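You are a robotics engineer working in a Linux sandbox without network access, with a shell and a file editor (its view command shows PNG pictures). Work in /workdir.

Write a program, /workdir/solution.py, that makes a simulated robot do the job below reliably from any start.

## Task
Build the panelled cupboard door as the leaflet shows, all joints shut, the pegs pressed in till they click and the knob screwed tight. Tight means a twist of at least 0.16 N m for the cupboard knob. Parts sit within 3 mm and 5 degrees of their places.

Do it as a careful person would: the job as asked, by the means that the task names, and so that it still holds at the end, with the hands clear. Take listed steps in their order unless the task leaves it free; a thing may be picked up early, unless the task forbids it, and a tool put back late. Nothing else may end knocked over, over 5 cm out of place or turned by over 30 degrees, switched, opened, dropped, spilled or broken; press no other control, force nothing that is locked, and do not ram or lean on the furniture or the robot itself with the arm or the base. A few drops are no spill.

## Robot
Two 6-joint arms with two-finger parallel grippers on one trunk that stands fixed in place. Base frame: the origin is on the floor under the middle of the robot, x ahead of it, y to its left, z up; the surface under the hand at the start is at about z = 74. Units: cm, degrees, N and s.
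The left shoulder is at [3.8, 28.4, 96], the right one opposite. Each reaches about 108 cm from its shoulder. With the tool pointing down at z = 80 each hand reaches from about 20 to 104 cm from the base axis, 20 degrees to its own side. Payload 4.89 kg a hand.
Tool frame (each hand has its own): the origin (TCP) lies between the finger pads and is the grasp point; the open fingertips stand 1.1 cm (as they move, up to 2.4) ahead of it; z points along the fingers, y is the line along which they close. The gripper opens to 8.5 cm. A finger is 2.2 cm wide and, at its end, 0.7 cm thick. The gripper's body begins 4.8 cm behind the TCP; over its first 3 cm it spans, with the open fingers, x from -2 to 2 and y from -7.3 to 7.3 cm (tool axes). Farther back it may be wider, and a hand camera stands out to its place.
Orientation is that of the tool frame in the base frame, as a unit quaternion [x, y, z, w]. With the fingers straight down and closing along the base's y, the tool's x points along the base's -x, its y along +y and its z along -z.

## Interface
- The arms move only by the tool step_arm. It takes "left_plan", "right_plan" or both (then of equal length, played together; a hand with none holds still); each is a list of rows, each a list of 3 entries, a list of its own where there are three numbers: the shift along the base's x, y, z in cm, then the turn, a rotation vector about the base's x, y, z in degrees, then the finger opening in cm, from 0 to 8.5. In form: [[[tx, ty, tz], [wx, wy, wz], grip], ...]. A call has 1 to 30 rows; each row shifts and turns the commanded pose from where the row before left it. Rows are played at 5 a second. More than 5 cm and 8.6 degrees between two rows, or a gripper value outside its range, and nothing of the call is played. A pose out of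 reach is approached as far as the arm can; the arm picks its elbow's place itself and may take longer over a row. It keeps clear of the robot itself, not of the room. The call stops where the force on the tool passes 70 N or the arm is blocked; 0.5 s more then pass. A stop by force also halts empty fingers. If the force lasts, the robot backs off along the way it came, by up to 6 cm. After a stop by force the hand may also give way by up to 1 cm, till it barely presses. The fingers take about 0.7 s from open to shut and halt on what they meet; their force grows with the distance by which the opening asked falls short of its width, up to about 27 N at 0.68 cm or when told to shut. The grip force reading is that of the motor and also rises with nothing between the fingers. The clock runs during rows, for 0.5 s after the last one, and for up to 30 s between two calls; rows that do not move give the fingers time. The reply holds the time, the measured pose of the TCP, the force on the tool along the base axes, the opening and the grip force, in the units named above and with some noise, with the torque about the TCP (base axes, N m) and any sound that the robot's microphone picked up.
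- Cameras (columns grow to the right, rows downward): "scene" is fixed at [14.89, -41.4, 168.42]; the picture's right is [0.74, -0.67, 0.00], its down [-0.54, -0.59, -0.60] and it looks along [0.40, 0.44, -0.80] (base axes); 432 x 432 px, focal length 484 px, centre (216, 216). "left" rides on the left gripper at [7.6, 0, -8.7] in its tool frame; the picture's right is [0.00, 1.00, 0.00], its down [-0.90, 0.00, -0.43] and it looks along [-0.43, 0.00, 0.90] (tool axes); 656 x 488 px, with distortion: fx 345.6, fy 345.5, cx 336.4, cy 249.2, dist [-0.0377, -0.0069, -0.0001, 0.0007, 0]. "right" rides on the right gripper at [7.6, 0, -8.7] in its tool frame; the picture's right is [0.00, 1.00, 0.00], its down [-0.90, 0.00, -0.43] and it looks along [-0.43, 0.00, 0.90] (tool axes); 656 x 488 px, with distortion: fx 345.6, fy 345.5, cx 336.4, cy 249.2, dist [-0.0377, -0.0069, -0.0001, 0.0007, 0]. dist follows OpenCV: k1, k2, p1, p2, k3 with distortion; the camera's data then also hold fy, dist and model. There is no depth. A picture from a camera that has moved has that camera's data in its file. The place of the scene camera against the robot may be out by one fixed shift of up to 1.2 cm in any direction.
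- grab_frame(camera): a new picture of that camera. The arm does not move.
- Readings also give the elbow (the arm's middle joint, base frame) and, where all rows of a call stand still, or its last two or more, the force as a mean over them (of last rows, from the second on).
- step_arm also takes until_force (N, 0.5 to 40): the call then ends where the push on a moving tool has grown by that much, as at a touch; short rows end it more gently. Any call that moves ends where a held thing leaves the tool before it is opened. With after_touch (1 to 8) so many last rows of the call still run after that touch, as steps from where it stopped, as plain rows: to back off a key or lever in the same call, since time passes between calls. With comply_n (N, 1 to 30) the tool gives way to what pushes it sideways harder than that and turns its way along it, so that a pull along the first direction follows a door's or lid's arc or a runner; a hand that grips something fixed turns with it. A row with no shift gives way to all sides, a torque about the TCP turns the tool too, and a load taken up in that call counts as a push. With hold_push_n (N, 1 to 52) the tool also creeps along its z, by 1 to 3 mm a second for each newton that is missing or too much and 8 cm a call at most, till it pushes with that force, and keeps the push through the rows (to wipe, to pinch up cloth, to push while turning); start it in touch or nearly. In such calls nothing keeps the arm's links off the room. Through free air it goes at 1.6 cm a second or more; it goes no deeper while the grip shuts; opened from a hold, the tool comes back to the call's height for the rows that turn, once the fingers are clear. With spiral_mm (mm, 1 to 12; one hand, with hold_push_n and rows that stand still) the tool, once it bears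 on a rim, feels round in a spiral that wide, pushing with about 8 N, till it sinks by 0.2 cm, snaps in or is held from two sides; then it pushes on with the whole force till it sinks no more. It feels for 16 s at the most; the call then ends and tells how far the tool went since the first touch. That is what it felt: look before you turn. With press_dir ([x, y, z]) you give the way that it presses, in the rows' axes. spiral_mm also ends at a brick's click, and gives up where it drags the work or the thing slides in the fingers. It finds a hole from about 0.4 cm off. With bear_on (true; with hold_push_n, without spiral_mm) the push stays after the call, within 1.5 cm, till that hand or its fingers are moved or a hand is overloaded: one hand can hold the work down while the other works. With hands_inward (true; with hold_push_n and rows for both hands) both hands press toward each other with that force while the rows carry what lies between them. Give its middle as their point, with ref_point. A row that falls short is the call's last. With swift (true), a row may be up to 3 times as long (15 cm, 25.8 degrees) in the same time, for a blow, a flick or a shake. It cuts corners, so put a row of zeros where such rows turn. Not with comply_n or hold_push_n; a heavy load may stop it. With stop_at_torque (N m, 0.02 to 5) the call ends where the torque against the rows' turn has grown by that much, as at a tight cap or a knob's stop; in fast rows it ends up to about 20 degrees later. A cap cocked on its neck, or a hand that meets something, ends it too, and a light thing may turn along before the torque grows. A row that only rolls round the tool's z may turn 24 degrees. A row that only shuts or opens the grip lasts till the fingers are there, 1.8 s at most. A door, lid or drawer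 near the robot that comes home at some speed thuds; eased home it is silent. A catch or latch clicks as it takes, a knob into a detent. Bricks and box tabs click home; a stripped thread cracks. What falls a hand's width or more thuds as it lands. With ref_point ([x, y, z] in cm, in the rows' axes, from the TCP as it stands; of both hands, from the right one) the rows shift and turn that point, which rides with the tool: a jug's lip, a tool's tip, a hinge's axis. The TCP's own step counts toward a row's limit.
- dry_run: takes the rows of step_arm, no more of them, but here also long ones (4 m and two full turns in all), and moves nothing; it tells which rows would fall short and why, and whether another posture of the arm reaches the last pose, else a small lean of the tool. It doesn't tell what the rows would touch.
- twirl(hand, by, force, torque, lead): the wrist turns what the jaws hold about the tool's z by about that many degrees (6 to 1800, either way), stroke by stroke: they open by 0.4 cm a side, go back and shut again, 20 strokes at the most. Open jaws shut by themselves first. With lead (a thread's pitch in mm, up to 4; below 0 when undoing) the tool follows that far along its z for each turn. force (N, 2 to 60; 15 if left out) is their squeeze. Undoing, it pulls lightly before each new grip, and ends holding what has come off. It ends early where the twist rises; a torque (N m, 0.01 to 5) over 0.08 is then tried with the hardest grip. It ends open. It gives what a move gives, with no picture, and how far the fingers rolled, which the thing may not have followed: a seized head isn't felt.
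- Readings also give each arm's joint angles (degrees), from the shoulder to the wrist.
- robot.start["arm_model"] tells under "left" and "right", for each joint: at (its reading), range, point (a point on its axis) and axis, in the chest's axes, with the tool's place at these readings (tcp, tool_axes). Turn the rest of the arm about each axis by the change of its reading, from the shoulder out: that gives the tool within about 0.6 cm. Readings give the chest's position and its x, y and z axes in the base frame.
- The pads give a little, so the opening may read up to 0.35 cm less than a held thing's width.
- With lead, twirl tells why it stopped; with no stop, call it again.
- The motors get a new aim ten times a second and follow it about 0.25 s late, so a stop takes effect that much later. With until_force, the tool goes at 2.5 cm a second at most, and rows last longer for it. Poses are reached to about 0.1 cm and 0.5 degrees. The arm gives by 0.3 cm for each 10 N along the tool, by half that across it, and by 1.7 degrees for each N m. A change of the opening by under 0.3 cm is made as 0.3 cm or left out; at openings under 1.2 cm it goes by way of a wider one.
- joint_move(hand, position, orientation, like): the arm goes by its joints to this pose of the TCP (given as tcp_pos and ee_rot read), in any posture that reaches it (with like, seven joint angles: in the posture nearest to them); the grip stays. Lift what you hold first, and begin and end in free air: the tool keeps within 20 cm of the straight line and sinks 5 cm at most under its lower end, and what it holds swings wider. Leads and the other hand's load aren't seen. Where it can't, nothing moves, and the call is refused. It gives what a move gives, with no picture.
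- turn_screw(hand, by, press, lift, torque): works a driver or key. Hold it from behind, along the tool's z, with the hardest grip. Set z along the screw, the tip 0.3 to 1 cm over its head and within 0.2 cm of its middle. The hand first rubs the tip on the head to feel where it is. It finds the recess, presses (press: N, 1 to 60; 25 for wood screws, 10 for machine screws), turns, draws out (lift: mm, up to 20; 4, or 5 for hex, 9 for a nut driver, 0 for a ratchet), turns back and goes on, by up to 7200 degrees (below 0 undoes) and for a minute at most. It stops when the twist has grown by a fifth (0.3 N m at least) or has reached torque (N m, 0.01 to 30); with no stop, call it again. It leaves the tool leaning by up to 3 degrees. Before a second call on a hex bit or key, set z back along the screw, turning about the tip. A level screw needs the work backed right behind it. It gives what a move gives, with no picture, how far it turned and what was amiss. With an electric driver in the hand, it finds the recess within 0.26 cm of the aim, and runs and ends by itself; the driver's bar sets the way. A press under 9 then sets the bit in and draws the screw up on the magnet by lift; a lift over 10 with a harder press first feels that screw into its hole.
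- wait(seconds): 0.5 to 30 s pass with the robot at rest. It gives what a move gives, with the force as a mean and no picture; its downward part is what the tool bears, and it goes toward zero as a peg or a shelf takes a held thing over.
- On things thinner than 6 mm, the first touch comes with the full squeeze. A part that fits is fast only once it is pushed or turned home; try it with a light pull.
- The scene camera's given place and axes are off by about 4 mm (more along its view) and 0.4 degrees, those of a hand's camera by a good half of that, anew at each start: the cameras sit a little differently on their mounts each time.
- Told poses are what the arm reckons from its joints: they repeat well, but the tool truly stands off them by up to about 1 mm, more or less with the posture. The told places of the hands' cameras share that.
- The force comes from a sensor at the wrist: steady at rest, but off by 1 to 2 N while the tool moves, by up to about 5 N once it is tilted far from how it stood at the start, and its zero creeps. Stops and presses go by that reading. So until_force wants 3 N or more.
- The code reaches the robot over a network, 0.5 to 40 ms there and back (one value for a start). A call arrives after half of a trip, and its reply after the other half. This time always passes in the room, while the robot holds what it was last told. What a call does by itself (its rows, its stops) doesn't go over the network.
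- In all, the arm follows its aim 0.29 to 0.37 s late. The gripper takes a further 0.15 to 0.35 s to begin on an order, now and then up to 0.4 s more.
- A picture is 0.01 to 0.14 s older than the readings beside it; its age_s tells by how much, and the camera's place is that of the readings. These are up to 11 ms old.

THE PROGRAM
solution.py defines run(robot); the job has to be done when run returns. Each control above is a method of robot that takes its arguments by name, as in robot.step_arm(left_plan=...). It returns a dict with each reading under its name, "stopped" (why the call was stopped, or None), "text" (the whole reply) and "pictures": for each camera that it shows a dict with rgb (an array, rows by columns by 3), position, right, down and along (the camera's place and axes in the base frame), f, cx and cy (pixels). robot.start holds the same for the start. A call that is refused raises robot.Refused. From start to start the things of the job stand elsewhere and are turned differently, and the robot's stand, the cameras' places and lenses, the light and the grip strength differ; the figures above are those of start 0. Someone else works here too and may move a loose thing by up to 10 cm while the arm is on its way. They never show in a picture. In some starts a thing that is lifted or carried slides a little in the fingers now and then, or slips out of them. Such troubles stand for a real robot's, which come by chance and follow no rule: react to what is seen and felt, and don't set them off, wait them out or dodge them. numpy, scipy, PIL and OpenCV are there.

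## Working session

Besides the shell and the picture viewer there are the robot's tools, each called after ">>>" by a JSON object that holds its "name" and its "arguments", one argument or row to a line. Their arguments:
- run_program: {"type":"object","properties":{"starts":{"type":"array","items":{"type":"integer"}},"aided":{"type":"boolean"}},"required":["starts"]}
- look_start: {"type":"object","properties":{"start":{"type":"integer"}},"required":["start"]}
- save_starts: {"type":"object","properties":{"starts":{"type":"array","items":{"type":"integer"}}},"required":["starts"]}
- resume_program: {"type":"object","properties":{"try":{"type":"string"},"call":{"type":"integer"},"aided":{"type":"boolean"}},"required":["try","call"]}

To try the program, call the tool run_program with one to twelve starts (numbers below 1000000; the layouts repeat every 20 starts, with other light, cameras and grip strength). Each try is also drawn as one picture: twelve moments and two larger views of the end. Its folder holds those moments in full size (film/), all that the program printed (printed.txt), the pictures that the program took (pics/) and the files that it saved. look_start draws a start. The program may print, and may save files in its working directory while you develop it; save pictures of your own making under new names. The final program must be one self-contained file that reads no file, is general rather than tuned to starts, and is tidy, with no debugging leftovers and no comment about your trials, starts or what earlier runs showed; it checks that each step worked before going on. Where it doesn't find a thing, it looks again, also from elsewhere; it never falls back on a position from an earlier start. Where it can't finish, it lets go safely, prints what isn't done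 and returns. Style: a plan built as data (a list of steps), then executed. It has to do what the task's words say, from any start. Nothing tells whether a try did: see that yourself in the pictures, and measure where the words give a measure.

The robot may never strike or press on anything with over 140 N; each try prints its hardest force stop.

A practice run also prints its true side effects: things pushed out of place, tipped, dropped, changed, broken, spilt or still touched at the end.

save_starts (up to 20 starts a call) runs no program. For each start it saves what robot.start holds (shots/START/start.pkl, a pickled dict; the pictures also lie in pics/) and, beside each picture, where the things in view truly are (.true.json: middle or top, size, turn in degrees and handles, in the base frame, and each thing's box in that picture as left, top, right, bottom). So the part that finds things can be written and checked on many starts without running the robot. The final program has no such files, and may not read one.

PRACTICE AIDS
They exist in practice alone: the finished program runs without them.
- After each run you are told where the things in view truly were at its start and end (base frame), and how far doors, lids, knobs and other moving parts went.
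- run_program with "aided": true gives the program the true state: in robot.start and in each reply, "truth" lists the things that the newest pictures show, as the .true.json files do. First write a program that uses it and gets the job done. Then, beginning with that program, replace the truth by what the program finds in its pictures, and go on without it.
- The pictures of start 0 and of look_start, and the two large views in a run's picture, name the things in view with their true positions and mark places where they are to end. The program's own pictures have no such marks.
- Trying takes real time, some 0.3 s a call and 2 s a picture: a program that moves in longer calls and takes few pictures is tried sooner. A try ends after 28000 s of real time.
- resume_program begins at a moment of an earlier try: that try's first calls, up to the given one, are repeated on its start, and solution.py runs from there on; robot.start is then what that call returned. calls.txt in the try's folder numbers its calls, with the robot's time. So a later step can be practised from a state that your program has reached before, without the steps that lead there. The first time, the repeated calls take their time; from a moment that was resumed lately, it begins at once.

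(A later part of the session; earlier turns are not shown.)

```bash
cd /workdir; cat src/70_steps.py src/80_run.py
```

```text
# ---------------------------------------------------------------- the steps

def look_around(shop):
    for arm in shop.arms:
        shop.travel(arm, arm.rest)
    shop.survey(shop.overlook())


def true_camera(shop, index):
    """Measures how a hand's camera sits, by looking at resting parts with the wrist turned all round."""
    arm = shop.arms[index]
    parts = [thing for thing in shop.loose() if thing is not shop.knob]
    for part in sorted(parts, key=lambda part: np.linalg.norm(part.pose[:2] - (60, 30 * arm.side))):
        x, y, _ = part.pose
        heading = -Posture(arm.side, np.array([x, y, 90, 0, 0, 0])).roll
        tools = [np.array([x, y + aside, TABLE + height, heading + roll, 0, 0]) for height, aside, rolls in
                 ((18, 3, (45, 135)), (9.5, 0, (135, 45, -45, -135)), (18, -3, (-135, -45))) for roll in rolls]
        if all(shop.room(arm, tool, 8.5, shop.solids()) > 2 for tool in tools):
            break
    else:
        raise Trouble(f'the {arm.name} hand has no room to turn above any part')
    views = []
    for tool in tools:
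        shop.travel(arm, tool, 8.5)
        views.append(shop.view(arm))
    near = [(thing.kind, thing.pose) for thing in parts if np.linalg.norm(thing.pose[:2] - (x, y)) < 22]
    mount = calibrate(views, near)
    if mount is None:
        raise Trouble(f'the views of the {arm.name} camera do not agree')
    arm.mount = mount


def lay_out(shop):
    shop.survey(shop.overlook())
    shop.choose_site()


def in_lane(shop, part, slot):
    behind, aside, yaw = shop.lag(part, slot)
    return -slot.lane - 3 < behind < .5 and abs(aside) < (5 if part is shop.hinge else 1) and abs(yaw) < 10


def join(shop, slot):
    """Brings a part to the start of its lane, slides it home and looks whether it sits."""
    start = compose(shop.door, np.add(slot.place, (-slot.lane, 0, 0)))
    part = min((thing for thing in shop.loose() if thing.name == slot.part),
               key=lambda thing: (not in_lane(shop, thing, slot), np.linalg.norm((thing.pose - start)[:2])))
    for thing in shop.in_the_way(slot, part):
        shop.park(thing)
    for _ in range(3):
        if part.kind is RAIL and not part.groove_seen:
            shop.find_groove(part)
        if in_lane(shop, part, slot):
            break
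        shop.carry(part, *shop.way_to(part, start))
    else:
        raise Trouble(f'the {part.name} does not lie in its lane')
    if part.kind in (PANEL, STILE):
        straighten_rails(shop)
    slide(shop, part, slot)
    if part is shop.knob_stile:
        for inner in shop.built():
            if inner.kind is not STILE:
                inner.base, inner.place = shop.hinge, relative(SLOTS[0].place, np.array(inner.slot.place))
    shop.inspect(shop.active)
    if part.slot is None:
        raise Trouble(f'the {part.name} is not seen sitting in its place')


def straighten_rails(shop):
    """Slides those rails home again whose free ends have swung aside, into the way of a panel or the knob stile."""
    for rail in shop.built():
        _, aside, yaw = shop.lag(rail, rail.slot)
        if rail.kind.boxes == RAIL.boxes and abs(aside - RAIL.half[0] * np.radians(yaw)) > .24:
            slide(shop, rail, rail.slot)


def slide(shop, part, slot):
    """Holds a part on the table and pushes it along its lane till it stops; feels sideways if it stops short."""
    part.place = part.pose - (0, 0, wrap(part.pose[2] - shop.door[2] - slot.place[2]) - shop.lag(part, slot)[2])
    choice = shop.choose_grip(part, part.pose, [(0, compose(shop.door, slot.place))], symmetry=360)
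    if choice is None:
        raise Trouble(f'no grip slides the {part.name} home')
    grip, arm = choice[0], choice[0].arm
    if shop.hinge.slot and arm is not shop.inspector:
        shop.inspect(arm)
    shop.grasp(part, grip, shop.approach(part, grip, part.pose))
    start, shop.underway = shop.lag(part, slot)[0], None

    def tool(behind, aside=0):
        return grip.tool(compose(shop.door, np.add(slot.place, (behind, aside, 0))))

    arm.touch(tool(start), 12, .3)
    short = -start
    for aside in (0, .15, -.15, .3, -.3):
        arm.touch(tool(max(start, -short - 1.2), aside), 12, .4)
        if not arm.touch(tool(max(start, -1), aside), 15, .4):
            arm.touch(tool(2, aside), 20 if part is shop.knob_stile else 12, .15)
        short = (tool(0) - arm.tool)[:3] @ turn(shop.door[2])[:, 0]
        if short < .3:
            part.place, part.slot = compose(shop.door, slot.place), slot
            shop.let_go()
            return
    arm.touch(tool(-slot.lane), 20, .4)
    part.place = compose(shop.door, np.add(slot.place, (-slot.lane, 0, 0)))
    raise Trouble(f'the {part.name} stops {short:.1f} cm short of its place')


def square_door(shop):
    """Presses the knob stile toward the batten and shifts it sideways till the joints are shut and square."""
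    stile, ahead, left = shop.knob_stile, *turn(shop.site[2]).T[:2]
    for tolerance in (1, 1, 1.3, 1.6, None):
        shop.inspect(shop.active)
        if stile.slot is None:
            raise Trouble('the knob stile is not seen sitting in its place')
        off = shop.lag(stile, stile.slot)
        if (abs(off) < np.multiply((.1, .1, .3), tolerance or 2)).all():
            return
        choice = tolerance and shop.choose_grip(stile, stile.pose, [(0, stile.pose)])
        if not choice:
            raise Trouble(f'the knob stile stays {np.hypot(*off[:2]):.1f} cm and {abs(off[2]):.1f} degrees off')
        grip, arm = choice[0], choice[0].arm
        shop.travel(arm, grip.tool(stile.pose, HOVER), grip.opening)
        shop.grasp(stile, grip, stile.pose)
        flush = grip.tool((*stile.pose[:2], shop.site[2] - 90))
        arm.touch(flush, 12, .2)
        arm.touch(flush + (*(2 * ahead), 0, 0, 0), 15, .15)
        sideways = [(-off[1] / 5 * left, (0, 0, 0))] * 5
        arm.play([STILL] * 5 + sideways + [STILL] * 3, hold_push_n=15, press_dir=list(ahead))
        shop.let_go()


def search_pattern(step, along, across):
    """Points of a honeycomb within an ellipse, from the middle outward."""
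    points = [((i + j % 2 / 2) * step, j * step * .87) for i in range(-9, 10) for j in range(-9, 10)]
    reach = {(x, y): np.hypot(x / along, y / across) for x, y in points}
    return [point for point in sorted(points, key=reach.get) if reach[point] <= 1]


def peg_joint(shop, stile_name, along):
    """Sets a peg into a hole of a stile, unless a dropped one has fallen into it, and presses it in."""
    stile = next(thing for thing in shop.built() if thing.name == stile_name)
    spot = np.array([along, .7, 0])
    hole = compose(stile.pose, spot)
    for peg in shop.pegs:
        if peg.place is not None and not peg.kind.tilt and np.linalg.norm((peg.pose - hole)[:2]) < .5:
            peg.base = peg.place = None
    if not (any(peg.place is None for peg in shop.pegs) and press_peg(shop, stile, spot)):
        set_peg(shop, stile, spot)
        if not press_peg(shop, stile, spot):
            raise Trouble('no peg is felt standing in the hole')
    peg = next(peg for peg in shop.pegs if peg.place is None)
    peg.kind, peg.base, peg.place = PRESSED_PEG, stile, spot


def set_peg(shop, stile, spot):
    """Takes a peg, a dropped one first, and feels it into a hole. Its place counts as unknown till it is pressed."""
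    for peg in shop.pegs:
        shop.right_peg(peg)
    hole = compose(stile.pose, spot)
    spare = [peg for peg in shop.pegs if peg.place is not None and peg.base not in shop.built() and not peg.kind.tilt]
    for peg in sorted(spare, key=lambda peg: (peg.base is shop.block, np.linalg.norm((peg.pose - hole)[:2]))):
        if choice := shop.choose_grip(peg, peg.pose, [(0, hole)], PEG):
            break
    else:
        raise Trouble('no peg can be brought to the hole')
    grip, start, goal = choice
    arm, put, turned = grip.arm, grip.leaving(PEG), spot + relative(hole, goal)
    shop.lift(peg, grip, start)
    shop.travel(arm, put.tool(goal, HOVER))
    if (seen := shop.measure(stile, [shop.view(arm)])) is not None:
        stile.place = seen
    for offset in search_pattern(.3, .95, .55):
        tool = put.tool(compose(compose(stile.pose, turned), (*offset, 0)))
        arm.move(raised(tool, 3), .08)
        arm.touch(raised(tool, -.7), 6, .3)
        if arm.tool[2] - tool[2] < .6:
            break
        arm.move(raised(arm.tool, tool[2] + 3 - arm.tool[2]))
    else:
        raise Trouble('the peg does not go into the hole')
    peg.base = peg.place = None
    shop.let_go()


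def press_peg(shop, stile, spot):
    """Feels with the shut fingers whether a peg stands in a hole, and if so presses it till it clicks."""
    hole = compose(stile.pose, spot)
    choice = shop.choose_grip(Thing('peg head', PEG_HEAD), hole, [(0, hole)])
    if choice is None:
        raise Trouble('no hand can press the peg')
    grip, pose, _ = choice
    arm, tool = grip.arm, grip.tool(pose)

    def clicked():
        return sum(arm.clicks for arm in shop.arms) > sum(peg.kind is PRESSED_PEG for peg in shop.pegs)

    shop.travel(arm, raised(tool, 3), 0)
    arm.move(raised(tool, 2), .1)
    if felt := arm.touch(raised(tool, -.8), 5, .3):
        arm.touch(raised(tool, -3.5), 25, .2)
        if not clicked():
            arm.play([STILL] * 25, hold_push_n=52, press_dir=[0, 0, -1])
        if not clicked():
            raise Trouble('the peg does not click')
    arm.move(raised(tool, 3))
    return felt


def seat_knob(shop):
    """Feels the knob onto the stud and gives it its first half turn."""
    knob, stile = shop.knob, shop.knob_stile
    shop.right_knob()
    grip, start, goal = shop.way_to(knob, compose(stile.pose, (*STUD[:2], 0)), after=SEATED_KNOB, lean=0)
    arm = grip.arm
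    shop.lift(knob, grip, start)
    yaw = goal[2] - Posture(arm.side, grip.tool(goal)).roll

    def tool(spot, offset, height):
        return grip.tool(compose((*compose(stile.pose, (*spot, 0))[:2], yaw), (*offset, 0)), height)

    def feel(spot, offset, level):
        """The height at which the knob's foot comes to rest, by the tool."""
        arm.move(tool(spot, offset, level + .7), .04)
        arm.touch(tool(spot, offset, level - 1.2), 4, .1)
        height = arm.tool[2] - tool(spot, offset, 0)[2]
        arm.move(raised(arm.tool, level + .7 - height))
        return height

    shop.travel(arm, tool(STUD[:2], (0, 0), HOVER + 1))
    shop.locate(arm, stile)
    top = feel(STUD[:2] + (-2.2, 0), (0, 0), THICK + .3) + STUD[2] - THICK
    arm.move(raised(arm.tool, 1.5))
    for offset in search_pattern(.11, .75, .4):
        arm.move(tool(STUD[:2], offset, top + .4), .04)
        arm.touch(tool(STUD[:2], offset, top - 1.5), 4, .1)
        sunk = tool(STUD[:2], offset, top)[2] - arm.tool[2]
        if .25 < sunk < .8:
            break
        arm.move(raised(arm.tool, sunk + .4))
    else:
        raise Trouble('the knob does not go onto the stud')
    arm.play([((0, 0, 0), (0, 0, -8))] * 18, hold_push_n=5)
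    knob.kind, knob.base, knob.place = SEATED_KNOB, stile, np.array([*STUD[:2], 0])
    shop.held = knob, grip, None


def screw_knob(shop):
    """Turns the knob till the twist rises."""
    if not shop.held:
        choice = shop.choose_grip(shop.knob, shop.knob.pose, [(0, shop.knob.pose)])
        if choice is None:
            raise Trouble('no hand can take the knob on its stud')
        grip, pose, _ = choice
        shop.travel(grip.arm, grip.tool(pose, HOVER), grip.opening)
        shop.grasp(shop.knob, grip, pose)
    arm = shop.active
    centre = arm.tool[:2]
    for _ in range(12):
        stopped = arm.call('twirl', hand=arm.name, by=360, force=20, torque=.25, lead=1)
        if stopped and 'torque asked' in stopped:
            shop.let_go()
            return
        if stopped:
            raise Trouble(stopped)
        arm.move(np.array([*centre, *arm.tool[2:4], 0, 0]), .1)
    raise Trouble('the knob does not come tight')


# ---------------------------------------------------------------- the plan

@dataclass(frozen=True)
class Step:
    name: str
    action: callable
    arguments: tuple = ()


PEG_HOLES = [(stile, where, along * way) for stile, way in (('hinge stile', 1), ('knob stile', -1))
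             for where, along in (('left', 12.5), ('middle', 0), ('right', -12.5))]

PLAN = [Step('first look', look_around),
        *(Step(f'{name} camera', true_camera, (index,)) for index, name in enumerate(SIDE)),
        Step('site of the door', lay_out),
        *(Step(slot.name, join, (slot,)) for slot in SLOTS),
        Step('joints shut', square_door),
        *(Step(f'{where} peg of the {stile}', peg_joint, (stile, along)) for stile, where, along in PEG_HOLES),
        Step('knob set', seat_knob),
        Step('knob tight', screw_knob),
        Step('door square', square_door)]

ATTEMPTS = 6


def run(robot):
    shop = Workshop(robot)
    attempts = {step.name: 0 for step in PLAN}
    troubled = False
    while (left := [step for step in PLAN if step.name not in shop.done]) and attempts[left[0].name] < ATTEMPTS:
        step = left[0]
        try:
            if troubled:
                shop.take_stock()
                troubled = False
            else:
                step.action(shop, *step.arguments)
                shop.done.add(step.name)
                attempts[step.name] += 1
        except Exception as trouble:
            print(f'{step.name}: {trouble}')
            attempts[step.name] += 1
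            troubled = True
    try:
        shop.secure()
        shop.travel(shop.active, shop.active.rest)
    except Trouble as trouble:
        print(f'standing clear: {trouble}')
    print('Not done: ' + ', '.join(step.name for step in left) if left else 'The door is built.')
```

```bash
cd /workdir; cat dev/lg.sh dev/pg.sh; cat runs/044_start78/printed.txt; ls runs/044_start78; grep -n -i -E "fallen|drop|inject|Trouble|not " runs/044_start78/log.txt | cut -c1-220 | head -60
```

```text
#!/bin/bash
# lg.sh run start : log without the plain travel lines
grep -v -E '^ *[0-9.]+ +#[0-9]+ (pic|survey|true_camera|look_around)' /workdir/runs/$1_start$2/log.txt | cut -c1-${3:-190}
#!/bin/bash
# pg.sh run start : peg stage, condensed
awk '/STEP left peg of the hinge/{on=1} on' /workdir/runs/$1_start$2/log.txt | grep -E 'STEP|PRINT|DROP|fitpeg|tipped|grasped|Traceback|Error' | grep -v -E 'fitpeg 3 .* tilt 0.0 level 0.8 .* z 76.9 tilt 0' | cut -c1-${3:-170}
hinge stile: the fingers met something on their way down to the hinge stile
hinge stile: the hinge stile has left the fingers
hinge stile: stopped in row 7 (left hand): the held thing left the tool; the commanded pose is now the measured one
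hinge stile: the hinge stile is not seen where it lay
hinge stile: the hinge stile is not found
hinge stile: the hinge stile is not seen where it lay
Not done: hinge stile, left rail, right rail, middle rail, left panel, right panel, knob stile, joints shut
calls.txt
film
film.png
log.txt
pics
printed.txt
solution.py
state_0.pkl
state_148.pkl
state_19.pkl
state_216.pkl
state_35.pkl
state_52.pkl
state_69.pkl
state_93.pkl
120: 146.0 fallen 0.89  [51.7, 1.8, 53.9, -0.1, -0.2, -0.2] middle [51.7, 1.8, 75.3]
141: 188.1 DROP hinge stile 1 10
166: 217.6 fallen 0.8 EDGE [52.6, 1.8, 68.2, -0.1, -0.5, -1.1] middle [52.6, 1.8, 76.1]
196: 279.9 fallen 0.43  [55.1, 16.1, 77.2, 3.6, 5.6, -11.8] middle [54.9, 16.0, 79.0]
210: 313.8 PRINT hinge stile: the hinge stile is not seen where it lay
229: 335.8 fallen 0.62 EDGE [53.9, 16.4, 77.8, 1.8, 6.8, -1.6] middle [53.9, 16.2, 77.9]
270: 402.0 PRINT hinge stile: the hinge stile is not found
289: 425.6 fallen 0.27  [62.6, 36.3, -136.2, -0.1, 0.1, -0.6] middle [62.6, 36.3, 75.3]
303: 455.3 PRINT hinge stile: the hinge stile is not seen where it lay
306: 458.8 PRINT Not done: hinge stile, left rail, right rail, middle rail, left panel, right panel, knob stile, joints shut
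```

```bash
cd /workdir; cat dev/logger.py; cat dev/exp_part.py; cat dev/falls2.py; cat dev/replay.py
```

```text
# ================================================================ DEV ONLY
import time as _time, sys as _sys, traceback as _tb, builtins as _b, pickle as _pk
_log = open('log.txt', 'w'); _S = {}
def L(*a): _log.write(f"{_S.get('t', 0):6.1f} " + ' '.join(str(x) for x in a) + '\n'); _log.flush()
def print(*a): L('PRINT', *a); _b.print(*[str(x)[:130] for x in a])
def R2(x, n=2): return None if x is None else np.round(np.array(x, float), n).tolist()
_NM = {'dark rail': 'dark middle rail', 'panel': 'raised panel', 'peg block': 'joint peg block', 'knob': 'cupboard knob', 'peg': 'joint peg'}
def _err(name, pose):
    T = [t for t in _S.get('truth') or [] if t['name'] == _NM.get(name, name)]
    if not T or pose is None: return ''
    t = min(T, key=lambda t: np.hypot(*(pose[:2] - t['centre'][:2])))
    add = 180 if 'stile' in name else 90 if name in ('end rail', 'dark rail', 'panel') else 0
    return f"err {R2(pose[:2] - t['centre'][:2])} {wrap(pose[2] - t['yaw'] - add, 360 if 'stile' in name or name == 'end rail' else 180) * (name != 'knob'):.1f} tilt {t['tilt']}"
class _Proxy:
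    def __init__(s, r): s.r = r; s.start = r.start; s.Refused = r.Refused; s.n = 0
    def __getattr__(s, k):
        def f(**a):
            o = getattr(s.r, k)(**a); s.n += 1; _S['t'] = o.get('clock', _S.get('t', 0)); _S['n'] = s.n
            if k == 'grab_frame':
                _S['truth'] = o.get('truth'); L(f"  #{s.n} pic {a['camera']}"); return o
            h = a.get('hand') or ('left' if 'left_plan' in a else 'right')
            fn = _sys._getframe(2)
            while fn.f_code.co_name in ('play', 'call', 'move', 'touch', 'jaws', 'travel'): fn = fn.f_back
            ex = {x: v for x, v in a.items() if x not in ('hand', 'left_plan', 'right_plan')}
            q = Rotation.from_quat(o[h + '_ee_rot']).as_matrix(); yaw = np.degrees(np.arctan2(-q[0, 1], q[1, 1]))
            L(f"  #{s.n} {fn.f_code.co_name} {h[0]} p{o[h + '_tcp_pos']} y{yaw:.1f} l{np.degrees(np.arctan2(q[:, 2] @ turn(yaw)[:, 0], -q[2, 2])):.1f} F{o[h + '_contact_force']} g{o[h + '_opening']}",
              ex or '', (o['stopped'] or '')[:160].replace('the force on the tool changed by as much as was asked; the commanded pose now lies on the row', 'FORCE@').split('@')[0], o.get('heard') or '')
            return o
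        return f
def _wrapf(owner, name, after):
    g = getattr(owner, name)
    def f(*a, **k):
        r = g(*a, **k); after(r, *a, **k); return r
    setattr(owner, name, f)
_fit = fit
def fit(*a, **k):
    r = _fit(*a, **k); _S['share'] = r[1]; return r
_fk = find_knob
def find_knob(*a, **k):
    r = _fk(*a, **k); _S['share'] = r[0]; return r
_gd = groove_depth
def groove_depth(v, p, side, o):
    r = _gd(v, p, side, o); L('groove', side, R2(r)); return r
_cal = calibrate
def calibrate(*a):
    r = _cal(*a); L('mount', R2(r)); return r
_wrapf(Workshop, 'measure', lambda r, s, t, v: L('measure', t.name, R2(t.pose), '->', R2(r), f"q{_S['share']:.2f}", _err(t.name, r)))
_wrapf(Workshop, 'find_parts', lambda r, s, v, lost, *a: [L('found', t.name, R2(t.pose), _err(t.name, t.pose)) for t in lost])
_wrapf(Workshop, 'find_groove', lambda r, s, t: L('grooved', R2(t.pose), t.groove_seen, _err(t.name, t.pose)))
_wrapf(Workshop, 'inspect', lambda r, s, a: L('door', a.name, R2(relative(s.site, s.door)), *[f'{t.slot.name[0]}{t.slot.name.split()[1][0]}{R2(s.lag(t, t.slot))}' for t in s.built() if t is not s.hinge and t.base is None]))
_wrapf(Workshop, 'unseat', lambda r, s, t: L('UNSEAT', t.name))
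_wrapf(Workshop, 'grasp', lambda r, s, t, g, p: L('grasped', t.name, g.arm.name, g.shift, g.flip, g.lean, g.floor, g.slack))
_ka = knob_attitude
def knob_attitude(v, n):
    r = _ka(v, n); L('attitude', R2(r[1]), {KNOB: 'up', LYING_KNOB: 'lying', UPENDED_KNOB: 'upended'}[r[0]], R2(r[2]), _err('knob', r[2])); return r
_fp = fit_peg
def fit_peg(v, b, t):
    r = _fp(v, b, t); T = [u for u in _S.get('truth') or [] if u['name'] == 'joint peg']
    u = min(T, key=lambda u: np.hypot(*(r[3][:2] - u['centre'][:2]))) if T else None
    L('fitpeg', len(v), R2(b.mean(1), 1), 'belief', R2(r[0]), 'tilt', R2(r[1], 0), 'level', R2(r[2]), R2(r[3], 1), u and f"err {R2(r[3][:2] - u['centre'][:2])} z {u['centre'][2]} tilt {u['tilt']}"); return r
_wrapf(Workshop, 'tip', lambda r, s, t, *k: L('tipped', t.name, r, t.kind.tilt, R2(t.pose)))
_ff = find_fallen
def find_fallen(*a):
    r = _ff(*a); L('fallen', R2(r[0]), 'EDGE' * (r[1].width == 2.7), R2(r[2], 1), 'middle', R2(to_world(r[2], r[1].middle - (0, 0, TABLE)), 1)); return r
_ts = Workshop.take_stock
def _take(s):
    try: _ts(s)
    except Trouble: raise
    except Exception: L(_tb.format_exc()); raise
Workshop.take_stock = _take
def _mk(st):
    def act(shop, *a):
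        L('STEP', st.name); _S['shop'] = shop; _S['step'] = st.name
        r = [arm.robot for arm in shop.arms]; rp = [arm.reply for arm in shop.arms]
        for arm in shop.arms: arm.robot = arm.reply = None
        _pk.dump(_dump(shop), open(f"state_{_S.get('n', 0)}.pkl", 'wb'))
        for arm, x, y in zip(shop.arms, r, rp): arm.robot, arm.reply = x, y
        try: st.action(shop, *a)
        except Trouble: raise
        except Exception: L(_tb.format_exc()); raise
    return Step(st.name, act, st.arguments)
def _dump(shop):
    al = shop.things + shop.pegs
    return dict(things=[(t.place, None if t.base is None else al.index(t.base), None if t.slot is None else t.slot.name, t.groove_seen) for t in al],
                kinds=[(t.kind.tilt, t.kind.boxes[0][2]) for t in shop.pegs], table=shop.table, leaflet=None if shop.leaflet is None else shop.leaflet.points, site=shop.site, done=set(shop.done), surveys=shop.surveys,
                block_yaw=shop.block_yaw, mounts=[a.mount for a in shop.arms], openings=[a.opening for a in shop.arms], active=shop.arms.index(shop.active))
def _load(shop, d):
    al = shop.things + shop.pegs
    for t, (p, b, sl, g) in zip(al, d['things']):
        t.place, t.base, t.slot, t.groove_seen = p, None if b is None else al[b], next((s for s in SLOTS if s.name == sl), None), g
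    shop.table, shop.site, shop.done, shop.surveys, shop.block_yaw = d['table'], d['site'], d['done'], d['surveys'], d['block_yaw']
    for t, (a, b) in zip(shop.pegs, d.get('kinds', ())): t.kind = {(0, SOCKET): PEG, (0, .35): PRESSED_PEG}.get((a, b)) or peg_kind(a, b)
    if shop.knob.base: shop.knob.kind = SEATED_KNOB
    shop.arms[0].clicks = sum(t.kind is PRESSED_PEG for t in shop.pegs)
    shop.leaflet = ConvexHull(d['leaflet']); shop.active = shop.arms[d['active']]
    for a, m, o in zip(shop.arms, d['mounts'], d['openings']): a.mount, a.opening = m, o
PLAN = [_mk(s) for s in PLAN]
_run = run
RESUME = None
def run(robot):
    if RESUME:
        init = Workshop.__init__
        def again(s, r): init(s, r); _load(s, _pk.loads(bytes.fromhex(RESUME[min(RESUME, key=lambda t: abs(t - robot.start['clock']))])))
        Workshop.__init__ = again
    try: _run(_Proxy(robot))
    except Exception: L(_tb.format_exc()); _b.print(_tb.format_exc()[-400:])

_tv = Workshop.travel
def _slipping(s, arm, goal, opening=None):
    rng = _S.setdefault('rng', np.random.default_rng(int(abs(s.arms[0].robot.start['left_tcp_pos'][1]) * 1000) + 23))
    if s.held and s.held[0] in s.things[1:-1] and _sys._getframe(2).f_code.co_name == 'carry' and _S.get("last") != _S.get("step") and np.linalg.norm((goal - arm.tool)[:2]) > 8 and len(s.route(arm, goal, [])) == 1:
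        _S["last"] = _S.get("step"); rows = arm.rows(goal, 3)[:26] + [STILL] * 3
        at = int(rng.uniform(.25, .9) * (len(rows) - 3))
        plan = [[list(map(float, a)), list(map(float, b)), 8.5 if i >= at - 2 else 0.] for i, (a, b) in enumerate(rows)]
        L('DROP', s.held[0].name, at, len(rows)); _S['dropped'] = True
        arm.call('step_arm', **{arm.name + '_plan': plan}); arm.jaws(0)
    return _tv(s, arm, goal, opening)
Workshop.travel = _slipping
_vw = Workshop.view
def _seen(s, arm):
    v = _vw(s, arm)
    for t in _S.get('truth') or []:
        if (t['tilt'] > 1 or t['centre'][2] > 75.5 and t['name'][-4:] in ('rail', 'anel')) and t['name'] != 'door leaflet':
            key = (t['name'], t['tilt'], *np.round(t['centre']))
            if key not in _S.setdefault('odd', set()): _S['odd'].add(key); L('ODD', t['name'], t['centre'], t['yaw'], t['tilt'])
    return v
Workshop.view = _seen
PLAN = PLAN[:12]
import sys; sys.path.insert(0,'/workdir/dev')
from replay import *
def cases(runs):
    for run in runs:
        text=open(f'/workdir/runs/{run}/log.txt').read(); log=text.split('\n')
        alln=[int(x) for x in re.findall(r'#(\d+) pic',text)]
        fs=sorted((f for f in glob.glob(f'/workdir/runs/{run}/pics/*.png') if '/000_' not in f),key=lambda f:int(os.path.basename(f).split('_')[0]))
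        for i,l in enumerate(log):
            if ' fallen ' not in l: continue
            ns=[int(x) for x in re.findall(r'#(\d+) pic','\n'.join(log[:i]))][-8:]
            g=max(k for k in range(i) if ' grasped ' in log[k]); name=re.match(r'(.*?) (left|right) ',log[g].split('grasped ')[1]).group(1)
            s0=max(k for k in range(i) if ' STEP ' in log[k]); n0=int(re.findall(r'#(\d+)','\n'.join(log[:s0]))[-1])
            shop=state(run,n0)
            m=[re.search(r'measure (.*?) (\[.*?\]) ->',x) for x in log[s0:i]]; m=[x for x in m if x and x[1]==name]
            at=np.array(json.loads(m[0][2])) if m else np.zeros(3)
            part=min((t for t in shop.loose() if t.name==name),key=lambda t:np.hypot(*(t.pose-at)[:2]) if t.pose is not None else 0,default=None)
            if part is None: continue
            def views():
                out=[]
                for n in ns:
                    f=fs[alln.index(n)]; arm=shop.arms[f.endswith('right.png')]
                    class A: view=staticmethod(lambda:View(load(f[:-4]),8.5,arm.mount))
                    out.append(shop.view(A))
                return out
            odd=[x for x in log[g:i] if ' ODD ' in x and 'peg' not in x]
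            yield run,ns[0],shop,part,views,odd[-1].split('ODD ')[1] if odd else '',l.split('fallen ')[1]
import sys,os,json,pickle,glob,re; sys.path.insert(0,'/workdir/dev')
from cam import load
from sol import *
import sol
np.set_printoptions(suppress=True,linewidth=200,precision=2)
src=open('/workdir/dev/logger.py').read(); exec(src[src.index('def _load'):src.index('PLAN = [_mk')])
class FR: start={}
def state(run,n):
    d=f'/workdir/runs/{run}/'; k=max(int(re.findall(r'state_(\d+)',f)[0]) for f in glob.glob(d+'state_*') if int(re.findall(r'state_(\d+)',f)[0])<=n)
    shop=Workshop(FR); _load(shop,pickle.load(open(d+f'state_{k}.pkl','rb'))); return shop
def pic(run,n,shop=None,opening=8.5):
    ns=[int(x) for x in re.findall(r'#(\d+) pic',open(f'/workdir/runs/{run}/log.txt').read())]
    fs=sorted((f for f in glob.glob(f'/workdir/runs/{run}/pics/*.png') if '/000_' not in f),key=lambda f:int(os.path.basename(f).split('_')[0])); assert len(fs)>=len(ns)-1,(len(fs),len(ns))
    f=fs[ns.index(n)]; h=f[:-4].split('_')[-1]
    shop=shop or state(run,n); arm=shop.arms[h=='right']
    class A: view=staticmethod(lambda:View(load(f[:-4]),opening,arm.mount))
    return shop.view(A)
def draw(v,kind,pose,others=(),scale=2):
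    im=cv2.resize(v.rgb[:,:,::-1].astype(np.uint8),None,fx=scale,fy=scale,interpolation=cv2.INTER_CUBIC)
    m=cv2.resize(v.open_pixels,None,fx=scale,fy=scale); im[m==0]=im[m==0]//2+np.uint8([60,0,0])
    for e in edges_in([v],kind,pose,others,0):
        e.lock(); ok=(abs(e.misfit(pose))<1.5)&(e.weight>.2)
        for p,o in zip(v.project(e.points),ok): cv2.circle(im,tuple(int(x) for x in (p+.5)*scale),1,(0,255,0) if o else (0,0,255),-1)
    return im
```

```bash
cd /workdir; sed -n 85,310p runs/044_start78/log.txt | grep -v -E 'overlook|pic ' | cut -c1-200
```

```text
 109.8 measure knob stile [67.48, -42.7, -3.67] -> [67.7, -42.57, -3.61] q0.83 err [-0.1, -0.27] 0.4 tilt 0
 109.8 measure panel [52.87, -28.79, 120.7] -> [52.98, -28.61, 120.74] q0.94 err [-0.12, -0.21] -0.3 tilt 0
 109.8 measure panel [77.58, 36.26, 38.05] -> [77.72, 36.06, 37.9] q0.94 err [-0.08, -0.04] -0.1 tilt 0
 109.8 measure peg block [72.17, -29.43, 54.52] -> [72.36, -29.25, 54.63] q0.80 err [-0.04, -0.25] -0.4 tilt 0
 109.8 measure dark rail [46.65, 30.11, 78.86] -> [46.82, 29.91, 78.77] q0.90 err [-0.08, 0.01] -0.2 tilt 0
 109.8 measure end rail [55.53, 46.53, 10.38] -> [55.67, 46.33, 10.38] q0.87 err [-0.03, 0.03] 0.4 tilt 0
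 109.8 measure end rail [61.41, 21.26, 15.57] -> [61.54, 21.07, 15.65] q0.96 err [-0.06, -0.03] 179.7 tilt 0
 109.8 measure knob [83.05, -29.6, 0.0] -> [83.1, -29.5, 0.0] q0.65 err [-0.2, -0.1] -0.0 tilt 0
 109.8 STEP hinge stile
 117.6   #70 _slipping l p[56.37, -0.38, 83.15] y-125.2 l0.1 F[-0.4, 1.1, -0.8] g8.51   
 117.6 measure hinge stile [56.47, -0.35, 54.87] -> [56.42, -0.22, 54.82] q0.92 err [-0.08, -0.02] -0.2 tilt 0
 118.7   #72 grasp l p[56.42, -0.16, 81.74] y-125.2 l-0.4 F[-0.5, 0.0, -0.5] g6.04   
 119.8   #73 grasp l p[56.42, -0.31, 81.65] y-125.2 l0.3 F[-0.1, 1.8, -0.4] g6.04   
 120.8   #74 grasp l p[56.42, -0.18, 81.62] y-125.2 l-0.3 F[-0.5, 0.6, -0.3] g6.04   
 123.0   #75 grasp l p[56.4, -0.2, 78.54] y-125.2 l0.1 F[0.2, 0.9, -0.5] g6.04 {'until_force': 6} stopped in row 9 (left hand): FORCE 
 123.0 PRINT hinge stile: the fingers met something on their way down to the hinge stile
 124.3   #76 rise l p[56.42, -0.22, 86.0] y-125.2 l0.1 F[0.0, 0.1, -0.5] g6.04   
 128.3   #77 _slipping l p[57.1, 11.03, 110.02] y-9.6 l-9.9 F[0.1, 0.3, -0.4] g8.51   
 130.3   #79 _slipping l p[74.96, 10.94, 107.95] y-10.0 l-0.1 F[-0.8, 0.4, -0.9] g8.51   
 132.8   #81 _slipping l p[75.0, 42.0, 108.05] y-10.0 l-0.0 F[0.0, 0.7, -0.4] g8.51   
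 134.8   #83 _slipping l p[56.95, 41.99, 110.0] y-10.2 l-10.0 F[-0.6, 0.4, -0.6] g8.51   
 136.5   #85 _slipping l p[50.0, 51.96, 104.0] y-0.0 l0.0 F[-0.6, 1.1, -0.7] g8.51   
 139.6   #86 _slipping r p[56.96, -10.91, 110.06] y-9.8 l-9.8 F[-0.3, -0.1, -0.3] g8.51   
 141.5   #88 _slipping r p[75.1, -11.09, 107.93] y-9.9 l-0.5 F[-0.3, 0.2, -0.2] g8.51   
 144.1   #90 _slipping r p[74.97, -41.98, 108.07] y-10.2 l0.3 F[-0.2, 1.0, 0.0] g8.51   
 146.0   #92 _slipping r p[57.03, -41.95, 110.02] y-10.3 l-10.0 F[0.0, 0.5, -0.4] g8.51   
 146.0 fallen 0.89  [51.7, 1.8, 53.9, -0.1, -0.2, -0.2] middle [51.7, 1.8, 75.3]
 146.0 measure hinge stile [56.42, -0.22, 54.82] -> None q0.05 
 146.0 measure knob stile [67.7, -42.57, -3.61] -> [67.68, -42.46, -3.37] q0.78 err [-0.12, -0.16] 0.6 tilt 0
 146.0 measure panel [52.98, -28.61, 120.74] -> [53.02, -28.58, 120.67] q0.90 err [-0.08, -0.18] -0.3 tilt 0
 146.0 measure panel [77.72, 36.06, 37.9] -> [77.71, 36.12, 38.02] q0.97 err [-0.09, 0.02] 0.0 tilt 0
 146.0 measure peg block [72.36, -29.25, 54.63] -> [72.38, -29.18, 54.44] q0.72 err [-0.02, -0.18] -0.6 tilt 0
 146.0 measure dark rail [46.82, 29.91, 78.77] -> [46.8, 29.92, 78.94] q0.79 err [-0.1, 0.02] -0.1 tilt 0
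 146.0 measure end rail [55.67, 46.33, 10.38] -> [55.68, 46.33, 10.45] q0.89 err [-0.02, 0.03] 0.4 tilt 0
 146.0 measure end rail [61.54, 21.07, 15.65] -> [61.55, 21.09, 15.5] q0.90 err [-0.05, -0.01] 179.5 tilt 0
 146.0 measure knob [83.1, -29.5, 0.0] -> [83.15, -29.5, 0.0] q0.66 err [-0.15, -0.1] -0.0 tilt 0
 146.0 found hinge stile [51.66, 1.81, 54.04] err [-0.04, -0.09] 0.0 tilt 0
 146.0 STEP hinge stile
 179.5   #94 _slipping r p[51.67, 1.86, 83.2] y54.0 l-0.2 F[-0.1, -0.1, -0.2] g8.51   
 179.5 measure hinge stile [51.66, 1.81, 54.04] -> [51.73, 1.8, 53.72] q0.92 err [0.03, -0.1] -0.3 tilt 0
 181.2   #96 grasp r p[51.81, 1.78, 81.74] y54.0 l0.3 F[0.1, 0.5, 0.0] g6.04   
 182.2   #97 grasp r p[51.72, 1.81, 81.65] y53.5 l-0.2 F[0.3, 0.3, 0.1] g6.0   
 184.9   #98 grasp r p[51.74, 1.82, 76.66] y54.0 l-0.2 F[0.0, 0.5, 0.2] g6.0 {'until_force': 6}  
 186.7   #99 grasp r p[51.73, 1.82, 76.67] y54.0 l0.1 F[-0.1, 0.5, 0.2] g4.41   
 186.7 grasped hinge stile right 0 0 0 0.5 1.6
 188.1   #100 lift r p[51.68, 1.77, 83.21] y53.5 l0.2 F[0.3, 0.6, -2.6] g4.41   
 188.1 DROP hinge stile 1 10
 190.8   #101 _slipping r p[71.87, 1.89, 83.19] y89.9 l0.0 F[0.1, 0.3, -0.1] g8.47   
 192.6   #102 _slipping r p[71.89, 1.95, 83.19] y90.0 l0.0 F[-0.1, 0.0, -0.1] g0.0   
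 192.6 PRINT hinge stile: the hinge stile has left the fingers
 194.1   #103 let_go r p[71.89, 1.95, 83.19] y90.0 l0.0 F[0.1, 0.0, -0.1] g4.92   
 195.3   #104 let_go r p[71.9, 1.95, 89.73] y90.0 l0.0 F[-0.1, 0.5, -0.6] g4.92   
 196.3   #105 rise r p[71.9, 1.95, 89.69] y90.0 l0.0 F[-0.1, 0.6, -0.4] g4.92   
 199.8   #106 _slipping r p[56.05, -7.08, 114.0] y0.3 l-10.1 F[0.3, 0.5, -1.0] g8.51   
 199.8 ODD hinge stile [52.6, 1.9, 76.2] -112.0 90
 201.8   #108 _slipping r p[74.02, -6.93, 111.93] y-0.1 l-0.1 F[-0.3, 0.3, -0.4] g8.51   
 204.3   #110 _slipping r p[73.99, -37.98, 112.07] y-0.1 l-0.1 F[0.3, 0.8, -0.3] g8.51   
 206.2   #112 _slipping r p[56.01, -37.97, 114.01] y-0.2 l-9.8 F[0.4, 0.3, -0.4] g8.51   
 208.2   #114 _slipping r p[49.98, -51.99, 104.0] y0.3 l-0.1 F[0.3, 0.3, -0.2] g8.51   
 211.2   #115 _slipping l p[56.01, 14.97, 114.01] y-0.1 l-10.0 F[-0.4, 0.2, -0.8] g8.51   
 213.1   #117 _slipping l p[74.07, 15.08, 111.96] y-0.1 l-0.2 F[-0.9, 0.5, -0.2] g8.51   
 215.7   #119 _slipping l p[73.95, 46.05, 112.06] y0.3 l0.3 F[-0.4, 1.0, -0.3] g8.51   
 217.6   #121 _slipping l p[55.95, 45.96, 114.02] y-0.1 l-10.0 F[0.4, 0.6, 0.5] g8.51   
 217.6 fallen 0.8 EDGE [52.6, 1.8, 68.2, -0.1, -0.5, -1.1] middle [52.6, 1.8, 76.1]
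 246.3   #123 _slipping l p[52.47, 1.79, 85.7] y67.9 l-0.0 F[-0.4, 0.7, -0.1] g8.51   
 247.9   #124 grasp l p[52.51, 1.89, 84.18] y68.4 l0.0 F[-0.3, 0.4, -0.5] g4.35   
 250.5   #125 grasp l p[52.5, 1.78, 79.19] y68.4 l0.1 F[-0.4, 1.4, 0.1] g4.35 {'until_force': 6}  
 252.6   #126 grasp l p[52.5, 1.78, 79.2] y68.4 l0.1 F[-0.4, 0.8, 0.1] g2.72   
 252.6 grasped hinge stile left 0 0 0 2.9000000000000004 1.6
 254.0   #127 lift l p[52.51, 1.89, 85.7] y68.4 l0.1 F[-0.5, 0.3, -2.7] g2.72   
 256.0   #128 _slipping l p[58.79, 20.84, 85.27] y55.0 l-0.4 F[-0.6, 0.1, -0.2] g0.0  stopped in row 7 (left hand): the held thing left the tool; the commanded pose is now the measured one 
 256.0 PRINT hinge stile: stopped in row 7 (left hand): the held thing left the tool; the commanded pose is now the measured one
 257.2   #129 let_go l p[58.79, 20.85, 85.26] y55.0 l-0.4 F[-0.9, 0.1, -0.4] g3.19   
 258.4   #130 let_go l p[58.74, 20.88, 91.81] y55.0 l-0.4 F[-0.1, 0.5, -0.6] g3.19   
 259.5   #131 rise l p[58.75, 20.87, 91.79] y55.0 l-0.4 F[0.3, 0.8, -0.6] g3.19   
 261.9   #132 _slipping l p[52.99, 18.97, 112.01] y10.1 l-9.9 F[0.1, 0.5, -1.1] g8.51   
 261.9 ODD hinge stile [54.4, 16.2, 78.4] -102.0 77
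 263.9   #134 _slipping l p[71.04, 19.11, 109.96] y9.8 l-0.1 F[0.5, 0.3, -0.6] g8.51   
 266.5   #136 _slipping l p[70.98, 49.95, 110.06] y10.1 l-0.0 F[0.3, 0.5, -0.4] g8.51   
 268.5   #138 _slipping l p[52.94, 49.93, 112.03] y10.2 l-9.8 F[0.1, -0.1, -0.6] g8.51   
 270.0   #140 _slipping l p[49.98, 52.09, 103.93] y-0.3 l0.0 F[0.3, 1.5, -0.1] g8.51   
 273.5   #141 _slipping r p[52.99, -2.97, 112.03] y9.8 l-9.7 F[0.1, -0.4, -0.6] g8.51   
 275.4   #143 _slipping r p[71.02, -3.04, 110.01] y10.0 l-0.4 F[-0.1, 0.4, -0.5] g8.51   
 278.0   #145 _slipping r p[70.99, -34.0, 110.06] y10.1 l0.2 F[0.2, 0.1, -0.2] g8.51   
 279.9   #147 _slipping r p[52.95, -34.01, 111.95] y10.1 l-10.1 F[0.3, 0.3, -0.4] g8.51   
 279.9 fallen 0.43  [55.1, 16.1, 77.2, 3.6, 5.6, -11.8] middle [54.9, 16.0, 79.0]
 279.9 measure knob stile [67.68, -42.46, -3.37] -> [67.72, -42.56, -3.58] q0.82 err [-0.08, -0.26] 0.4 tilt 0
 279.9 measure panel [53.02, -28.58, 120.67] -> [53.0, -28.6, 120.76] q0.92 err [-0.1, -0.2] -0.2 tilt 0
 279.9 measure panel [77.71, 36.12, 38.02] -> [77.73, 36.11, 37.94] q0.92 err [-0.07, 0.01] -0.1 tilt 0
 279.9 measure peg block [72.38, -29.18, 54.44] -> [72.38, -29.24, 54.51] q0.81 err [-0.02, -0.24] -0.5 tilt 0
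 279.9 measure dark rail [46.8, 29.92, 78.94] -> [46.81, 29.93, 78.8] q0.89 err [-0.09, 0.03] -0.2 tilt 0
 279.9 measure end rail [55.68, 46.33, 10.45] -> [55.65, 46.37, 10.41] q0.86 err [-0.05, 0.07] 0.4 tilt 0
 279.9 measure end rail [61.55, 21.09, 15.5] -> [61.51, 21.26, 15.09] q0.64 err [-0.09, -0.04] -179.9 tilt 0
 279.9 measure knob [83.15, -29.5, 0.0] -> [83.1, -29.55, 0.0] q0.67 err [-0.2, -0.15] -0.0 tilt 0
 279.9 found hinge stile [55.01, 16.22, 77.52] err [0.61, 0.02] -0.5 tilt 77
 279.9 STEP hinge stile
 313.8   #149 _slipping r p[55.03, 16.31, 83.13] y77.2 l0.0 F[0.2, 0.2, -0.3] g8.51   
 313.8 measure hinge stile [55.01, 16.22, 77.52] -> None q0.20 
 313.8 PRINT hinge stile: the hinge stile is not seen where it lay
 314.9   #151 rise r p[55.03, 16.23, 86.02] y77.1 l0.2 F[0.3, 0.0, -0.8] g8.51   
 318.2   #152 _slipping r p[56.98, -11.02, 109.99] y-9.8 l-10.3 F[0.1, 0.1, -0.8] g8.51   
 320.1   #154 _slipping r p[74.97, -11.01, 108.02] y-9.8 l-0.2 F[0.6, 0.1, -0.5] g8.51   
 322.6   #156 _slipping r p[75.03, -41.96, 108.05] y-10.1 l0.2 F[0.3, 0.3, -0.1] g8.51   
 324.6   #158 _slipping r p[56.88, -41.97, 110.03] y-10.1 l-9.9 F[0.1, -0.1, -0.3] g8.51   
 326.3   #160 _slipping r p[50.03, -52.04, 103.97] y-0.0 l-0.2 F[0.3, 0.4, -0.5] g8.51   
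 329.4   #161 _slipping l p[57.06, 10.88, 110.0] y-10.2 l-10.2 F[0.3, 1.3, 0.0] g8.51   
 331.3   #163 _slipping l p[75.05, 11.04, 107.97] y-9.8 l-0.1 F[-1.1, 1.1, -0.8] g8.51   
 333.8   #165 _slipping l p[74.98, 42.02, 108.01] y-9.9 l0.1 F[0.1, 0.1, -1.0] g8.51   
 335.8   #167 _slipping l p[56.91, 42.01, 110.02] y-10.0 l-9.9 F[-0.2, 0.2, -1.1] g8.51   
 335.8 fallen 0.62 EDGE [53.9, 16.4, 77.8, 1.8, 6.8, -1.6] middle [53.9, 16.2, 77.9]
 360.6   #169 _slipping l p[53.69, 14.92, 87.48] y77.5 l7.1 F[-0.2, 1.9, -0.2] g8.51   
 362.2   #170 grasp l p[53.67, 15.26, 85.87] y78.0 l7.1 F[0.5, 1.1, -1.1] g4.28   
 363.3   #171 grasp l p[53.65, 15.26, 85.99] y78.0 l7.1 F[0.1, 1.3, -1.2] g4.28   
 366.1   #172 grasp l p[53.82, 15.81, 81.09] y77.5 l6.5 F[0.3, 0.5, -0.5] g4.28 {'until_force': 6}  
 367.9   #173 grasp l p[53.84, 15.79, 81.28] y77.5 l6.6 F[-1.8, 1.3, 5.5] g2.89   
 367.9 grasped hinge stile left 0 0 0 2.9000000000000004 1.6
 369.4   #174 lift l p[53.77, 15.78, 87.28] y78.0 l7.1 F[0.2, 1.7, -3.3] g2.68   
 372.0   #175 _slipping l p[63.52, 35.39, 84.92] y45.1 l0.0 F[-0.1, 0.8, -2.8] g2.68   
 374.8   #176 lower l p[63.47, 35.35, 79.38] y44.9 l0.5 F[-0.1, 0.8, -2.0] g2.68 {'until_force': 5}  
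 377.0   #177 lower l p[63.48, 35.33, 78.45] y44.2 l-1.5 F[-0.7, 1.0, 0.5] g2.68 {'until_force': 4} stopped in row 8 (left hand): FORCE 
 378.2   #178 topple l p[63.47, 35.33, 78.44] y44.6 l-0.8 F[-0.5, 1.2, -1.2] g3.19   
 379.2   #179 topple l p[65.12, 33.74, 80.38] y45.1 l0.1 F[-0.4, 2.0, -1.4] g3.15   
 380.1   #180 let_go l p[65.12, 33.75, 80.37] y45.1 l0.1 F[-0.4, 2.0, -1.2] g3.15   
 381.3   #181 let_go l p[65.15, 33.76, 86.86] y45.1 l0.1 F[-0.2, 0.5, -0.7] g3.15   
 384.2   #182 _slipping l p[55.97, 14.9, 114.0] y0.1 l-9.8 F[-0.2, 0.1, -1.5] g8.51   
 384.2 ODD hinge stile [62.7, 36.3, 75.3] -136.0 180
 386.1   #184 _slipping l p[74.04, 15.03, 111.92] y0.1 l-0.3 F[-0.8, 0.9, -0.9] g8.51   
 388.6   #186 _slipping l p[74.0, 46.06, 112.06] y0.1 l0.3 F[-0.4, 0.4, -0.9] g8.51   
 390.6   #188 _slipping l p[56.03, 45.94, 113.96] y-0.0 l-10.1 F[-0.5, 0.9, -0.3] g8.51   
 392.3   #190 _slipping l p[49.97, 52.03, 103.99] y0.0 l-0.5 F[0.2, 0.5, -0.7] g8.51   
 395.6   #191 _slipping r p[56.04, -6.98, 113.99] y-0.1 l-10.0 F[0.2, -0.3, -0.4] g8.51   
 397.5   #193 _slipping r p[73.96, -6.98, 112.04] y-0.0 l-0.1 F[0.1, 0.2, -0.3] g8.51   
 400.1   #195 _slipping r p[74.03, -38.07, 112.03] y-0.0 l0.0 F[0.3, 0.3, -0.1] g8.51   
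 402.0   #197 _slipping r p[55.9, -38.03, 113.95] y0.1 l-9.6 F[0.1, 0.3, -0.4] g8.51   
 402.0 measure knob stile [67.72, -42.56, -3.58] -> [67.71, -42.53, -3.55] q0.85 err [-0.09, -0.23] 0.4 tilt 0
 402.0 measure panel [53.0, -28.6, 120.76] -> [53.02, -28.63, 120.68] q0.92 err [-0.08, -0.23] -0.3 tilt 0
 402.0 measure panel [77.73, 36.11, 37.94] -> [77.74, 36.08, 38.13] q0.92 err [-0.06, -0.02] 0.1 tilt 0
 402.0 measure peg block [72.38, -29.24, 54.51] -> [72.38, -29.22, 54.65] q0.82 err [-0.02, -0.22] -0.4 tilt 0
 402.0 measure dark rail [46.81, 29.93, 78.8] -> [46.81, 29.93, 78.84] q0.89 err [-0.09, 0.03] -0.2 tilt 0
 402.0 measure end rail [55.65, 46.37, 10.41] -> [55.66, 46.34, 10.44] q0.90 err [-0.04, 0.04] 0.4 tilt 0
 402.0 measure end rail [61.51, 21.26, 15.09] -> [61.55, 21.22, 15.03] q0.85 err [-0.05, -0.08] -180.0 tilt 0
 402.0 measure knob [83.1, -29.55, 0.0] -> [83.1, -29.5, 0.0] q0.68 err [-0.2, -0.1] -0.0 tilt 0
 402.0 PRINT hinge stile: the hinge stile is not found
 405.5   #199 rise r p[55.92, -38.02, 113.95] y0.1 l-9.6 F[0.5, 0.0, -0.5] g8.51   
 408.2   #200 _slipping r p[53.05, -2.97, 111.96] y9.8 l-10.0 F[0.1, -0.5, -0.6] g8.51   
 410.1   #202 _slipping r p[71.09, -3.04, 109.97] y10.2 l-0.2 F[0.0, -0.1, -0.5] g8.51   
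 412.6   #204 _slipping r p[70.95, -34.04, 109.99] y10.2 l-0.1 F[0.1, 0.4, 0.0] g8.51   
 414.6   #206 _slipping r p[53.02, -33.99, 112.05] y9.8 l-9.7 F[0.1, 0.0, -0.6] g8.51   
 416.5   #208 _slipping r p[49.98, -51.91, 104.03] y-0.1 l-0.1 F[-0.3, 0.3, -0.3] g8.51   
 419.2   #209 _slipping l p[53.05, 18.95, 111.99] y9.7 l-9.5 F[-0.6, 0.7, -1.1] g8.51   
 421.1   #211 _slipping l p[71.01, 19.04, 110.03] y10.1 l-0.4 F[-0.3, 0.5, -0.6] g8.51   
 423.7   #213 _slipping l p[71.02, 50.03, 110.05] y10.1 l-0.1 F[-0.6, 0.7, -0.2] g8.51   
 425.6   #215 _slipping l p[53.03, 49.96, 112.03] y10.1 l-9.4 F[1.0, 0.1, -0.4] g8.51   
 425.6 fallen 0.27  [62.6, 36.3, -136.2, -0.1, 0.1, -0.6] middle [62.6, 36.3, 75.3]
 425.6 measure knob stile [67.72, -42.56, -3.58] -> [67.72, -42.58, -3.62] q0.82 err [-0.08, -0.28] 0.4 tilt 0
 425.6 measure panel [53.0, -28.6, 120.76] -> [53.0, -28.61, 120.75] q0.94 err [-0.1, -0.21] -0.2 tilt 0
 425.6 measure panel [77.73, 36.11, 37.94] -> [77.74, 36.08, 37.89] q0.94 err [-0.06, -0.02] -0.1 tilt 0
 425.6 measure peg block [72.38, -29.24, 54.51] -> [72.38, -29.26, 54.58] q0.79 err [-0.02, -0.26] -0.4 tilt 0
 425.6 measure dark rail [46.81, 29.93, 78.8] -> [46.81, 29.93, 78.79] q0.90 err [-0.09, 0.03] -0.2 tilt 0
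 425.6 measure end rail [55.65, 46.37, 10.41] -> [55.67, 46.36, 10.36] q0.85 err [-0.03, 0.06] 0.4 tilt 0
 425.6 measure end rail [61.51, 21.26, 15.09] -> [61.54, 21.25, 15.14] q0.91 err [-0.06, -0.05] -179.9 tilt 0
 425.6 measure knob [83.1, -29.55, 0.0] -> [83.2, -29.5, 0.0] q0.65 err [-0.1, -0.1] -0.0 tilt 0
 425.6 found hinge stile [62.59, 36.31, -136.13] err [-0.11, 0.01] 179.9 tilt 180
 425.6 STEP hinge stile
 455.3   #217 _slipping l p[62.54, 36.3, 83.14] y43.9 l-0.2 F[-0.4, 1.5, -0.4] g8.51   
 455.3 measure hinge stile [62.59, 36.31, -136.13] -> None q0.18 
 455.3 PRINT hinge stile: the hinge stile is not seen where it lay
 456.5   #219 rise l p[62.51, 36.29, 85.96] y43.8 l-0.1 F[-0.4, 1.0, -0.8] g8.51   
 458.8   #220 _slipping l p[49.99, 51.97, 104.03] y-0.0 l-0.1 F[0.1, 0.3, -0.6] g8.51   
 458.8 PRINT Not done: hinge stile, left rail, right rail, middle rail, left panel, right panel, knob stile, joints shut
```

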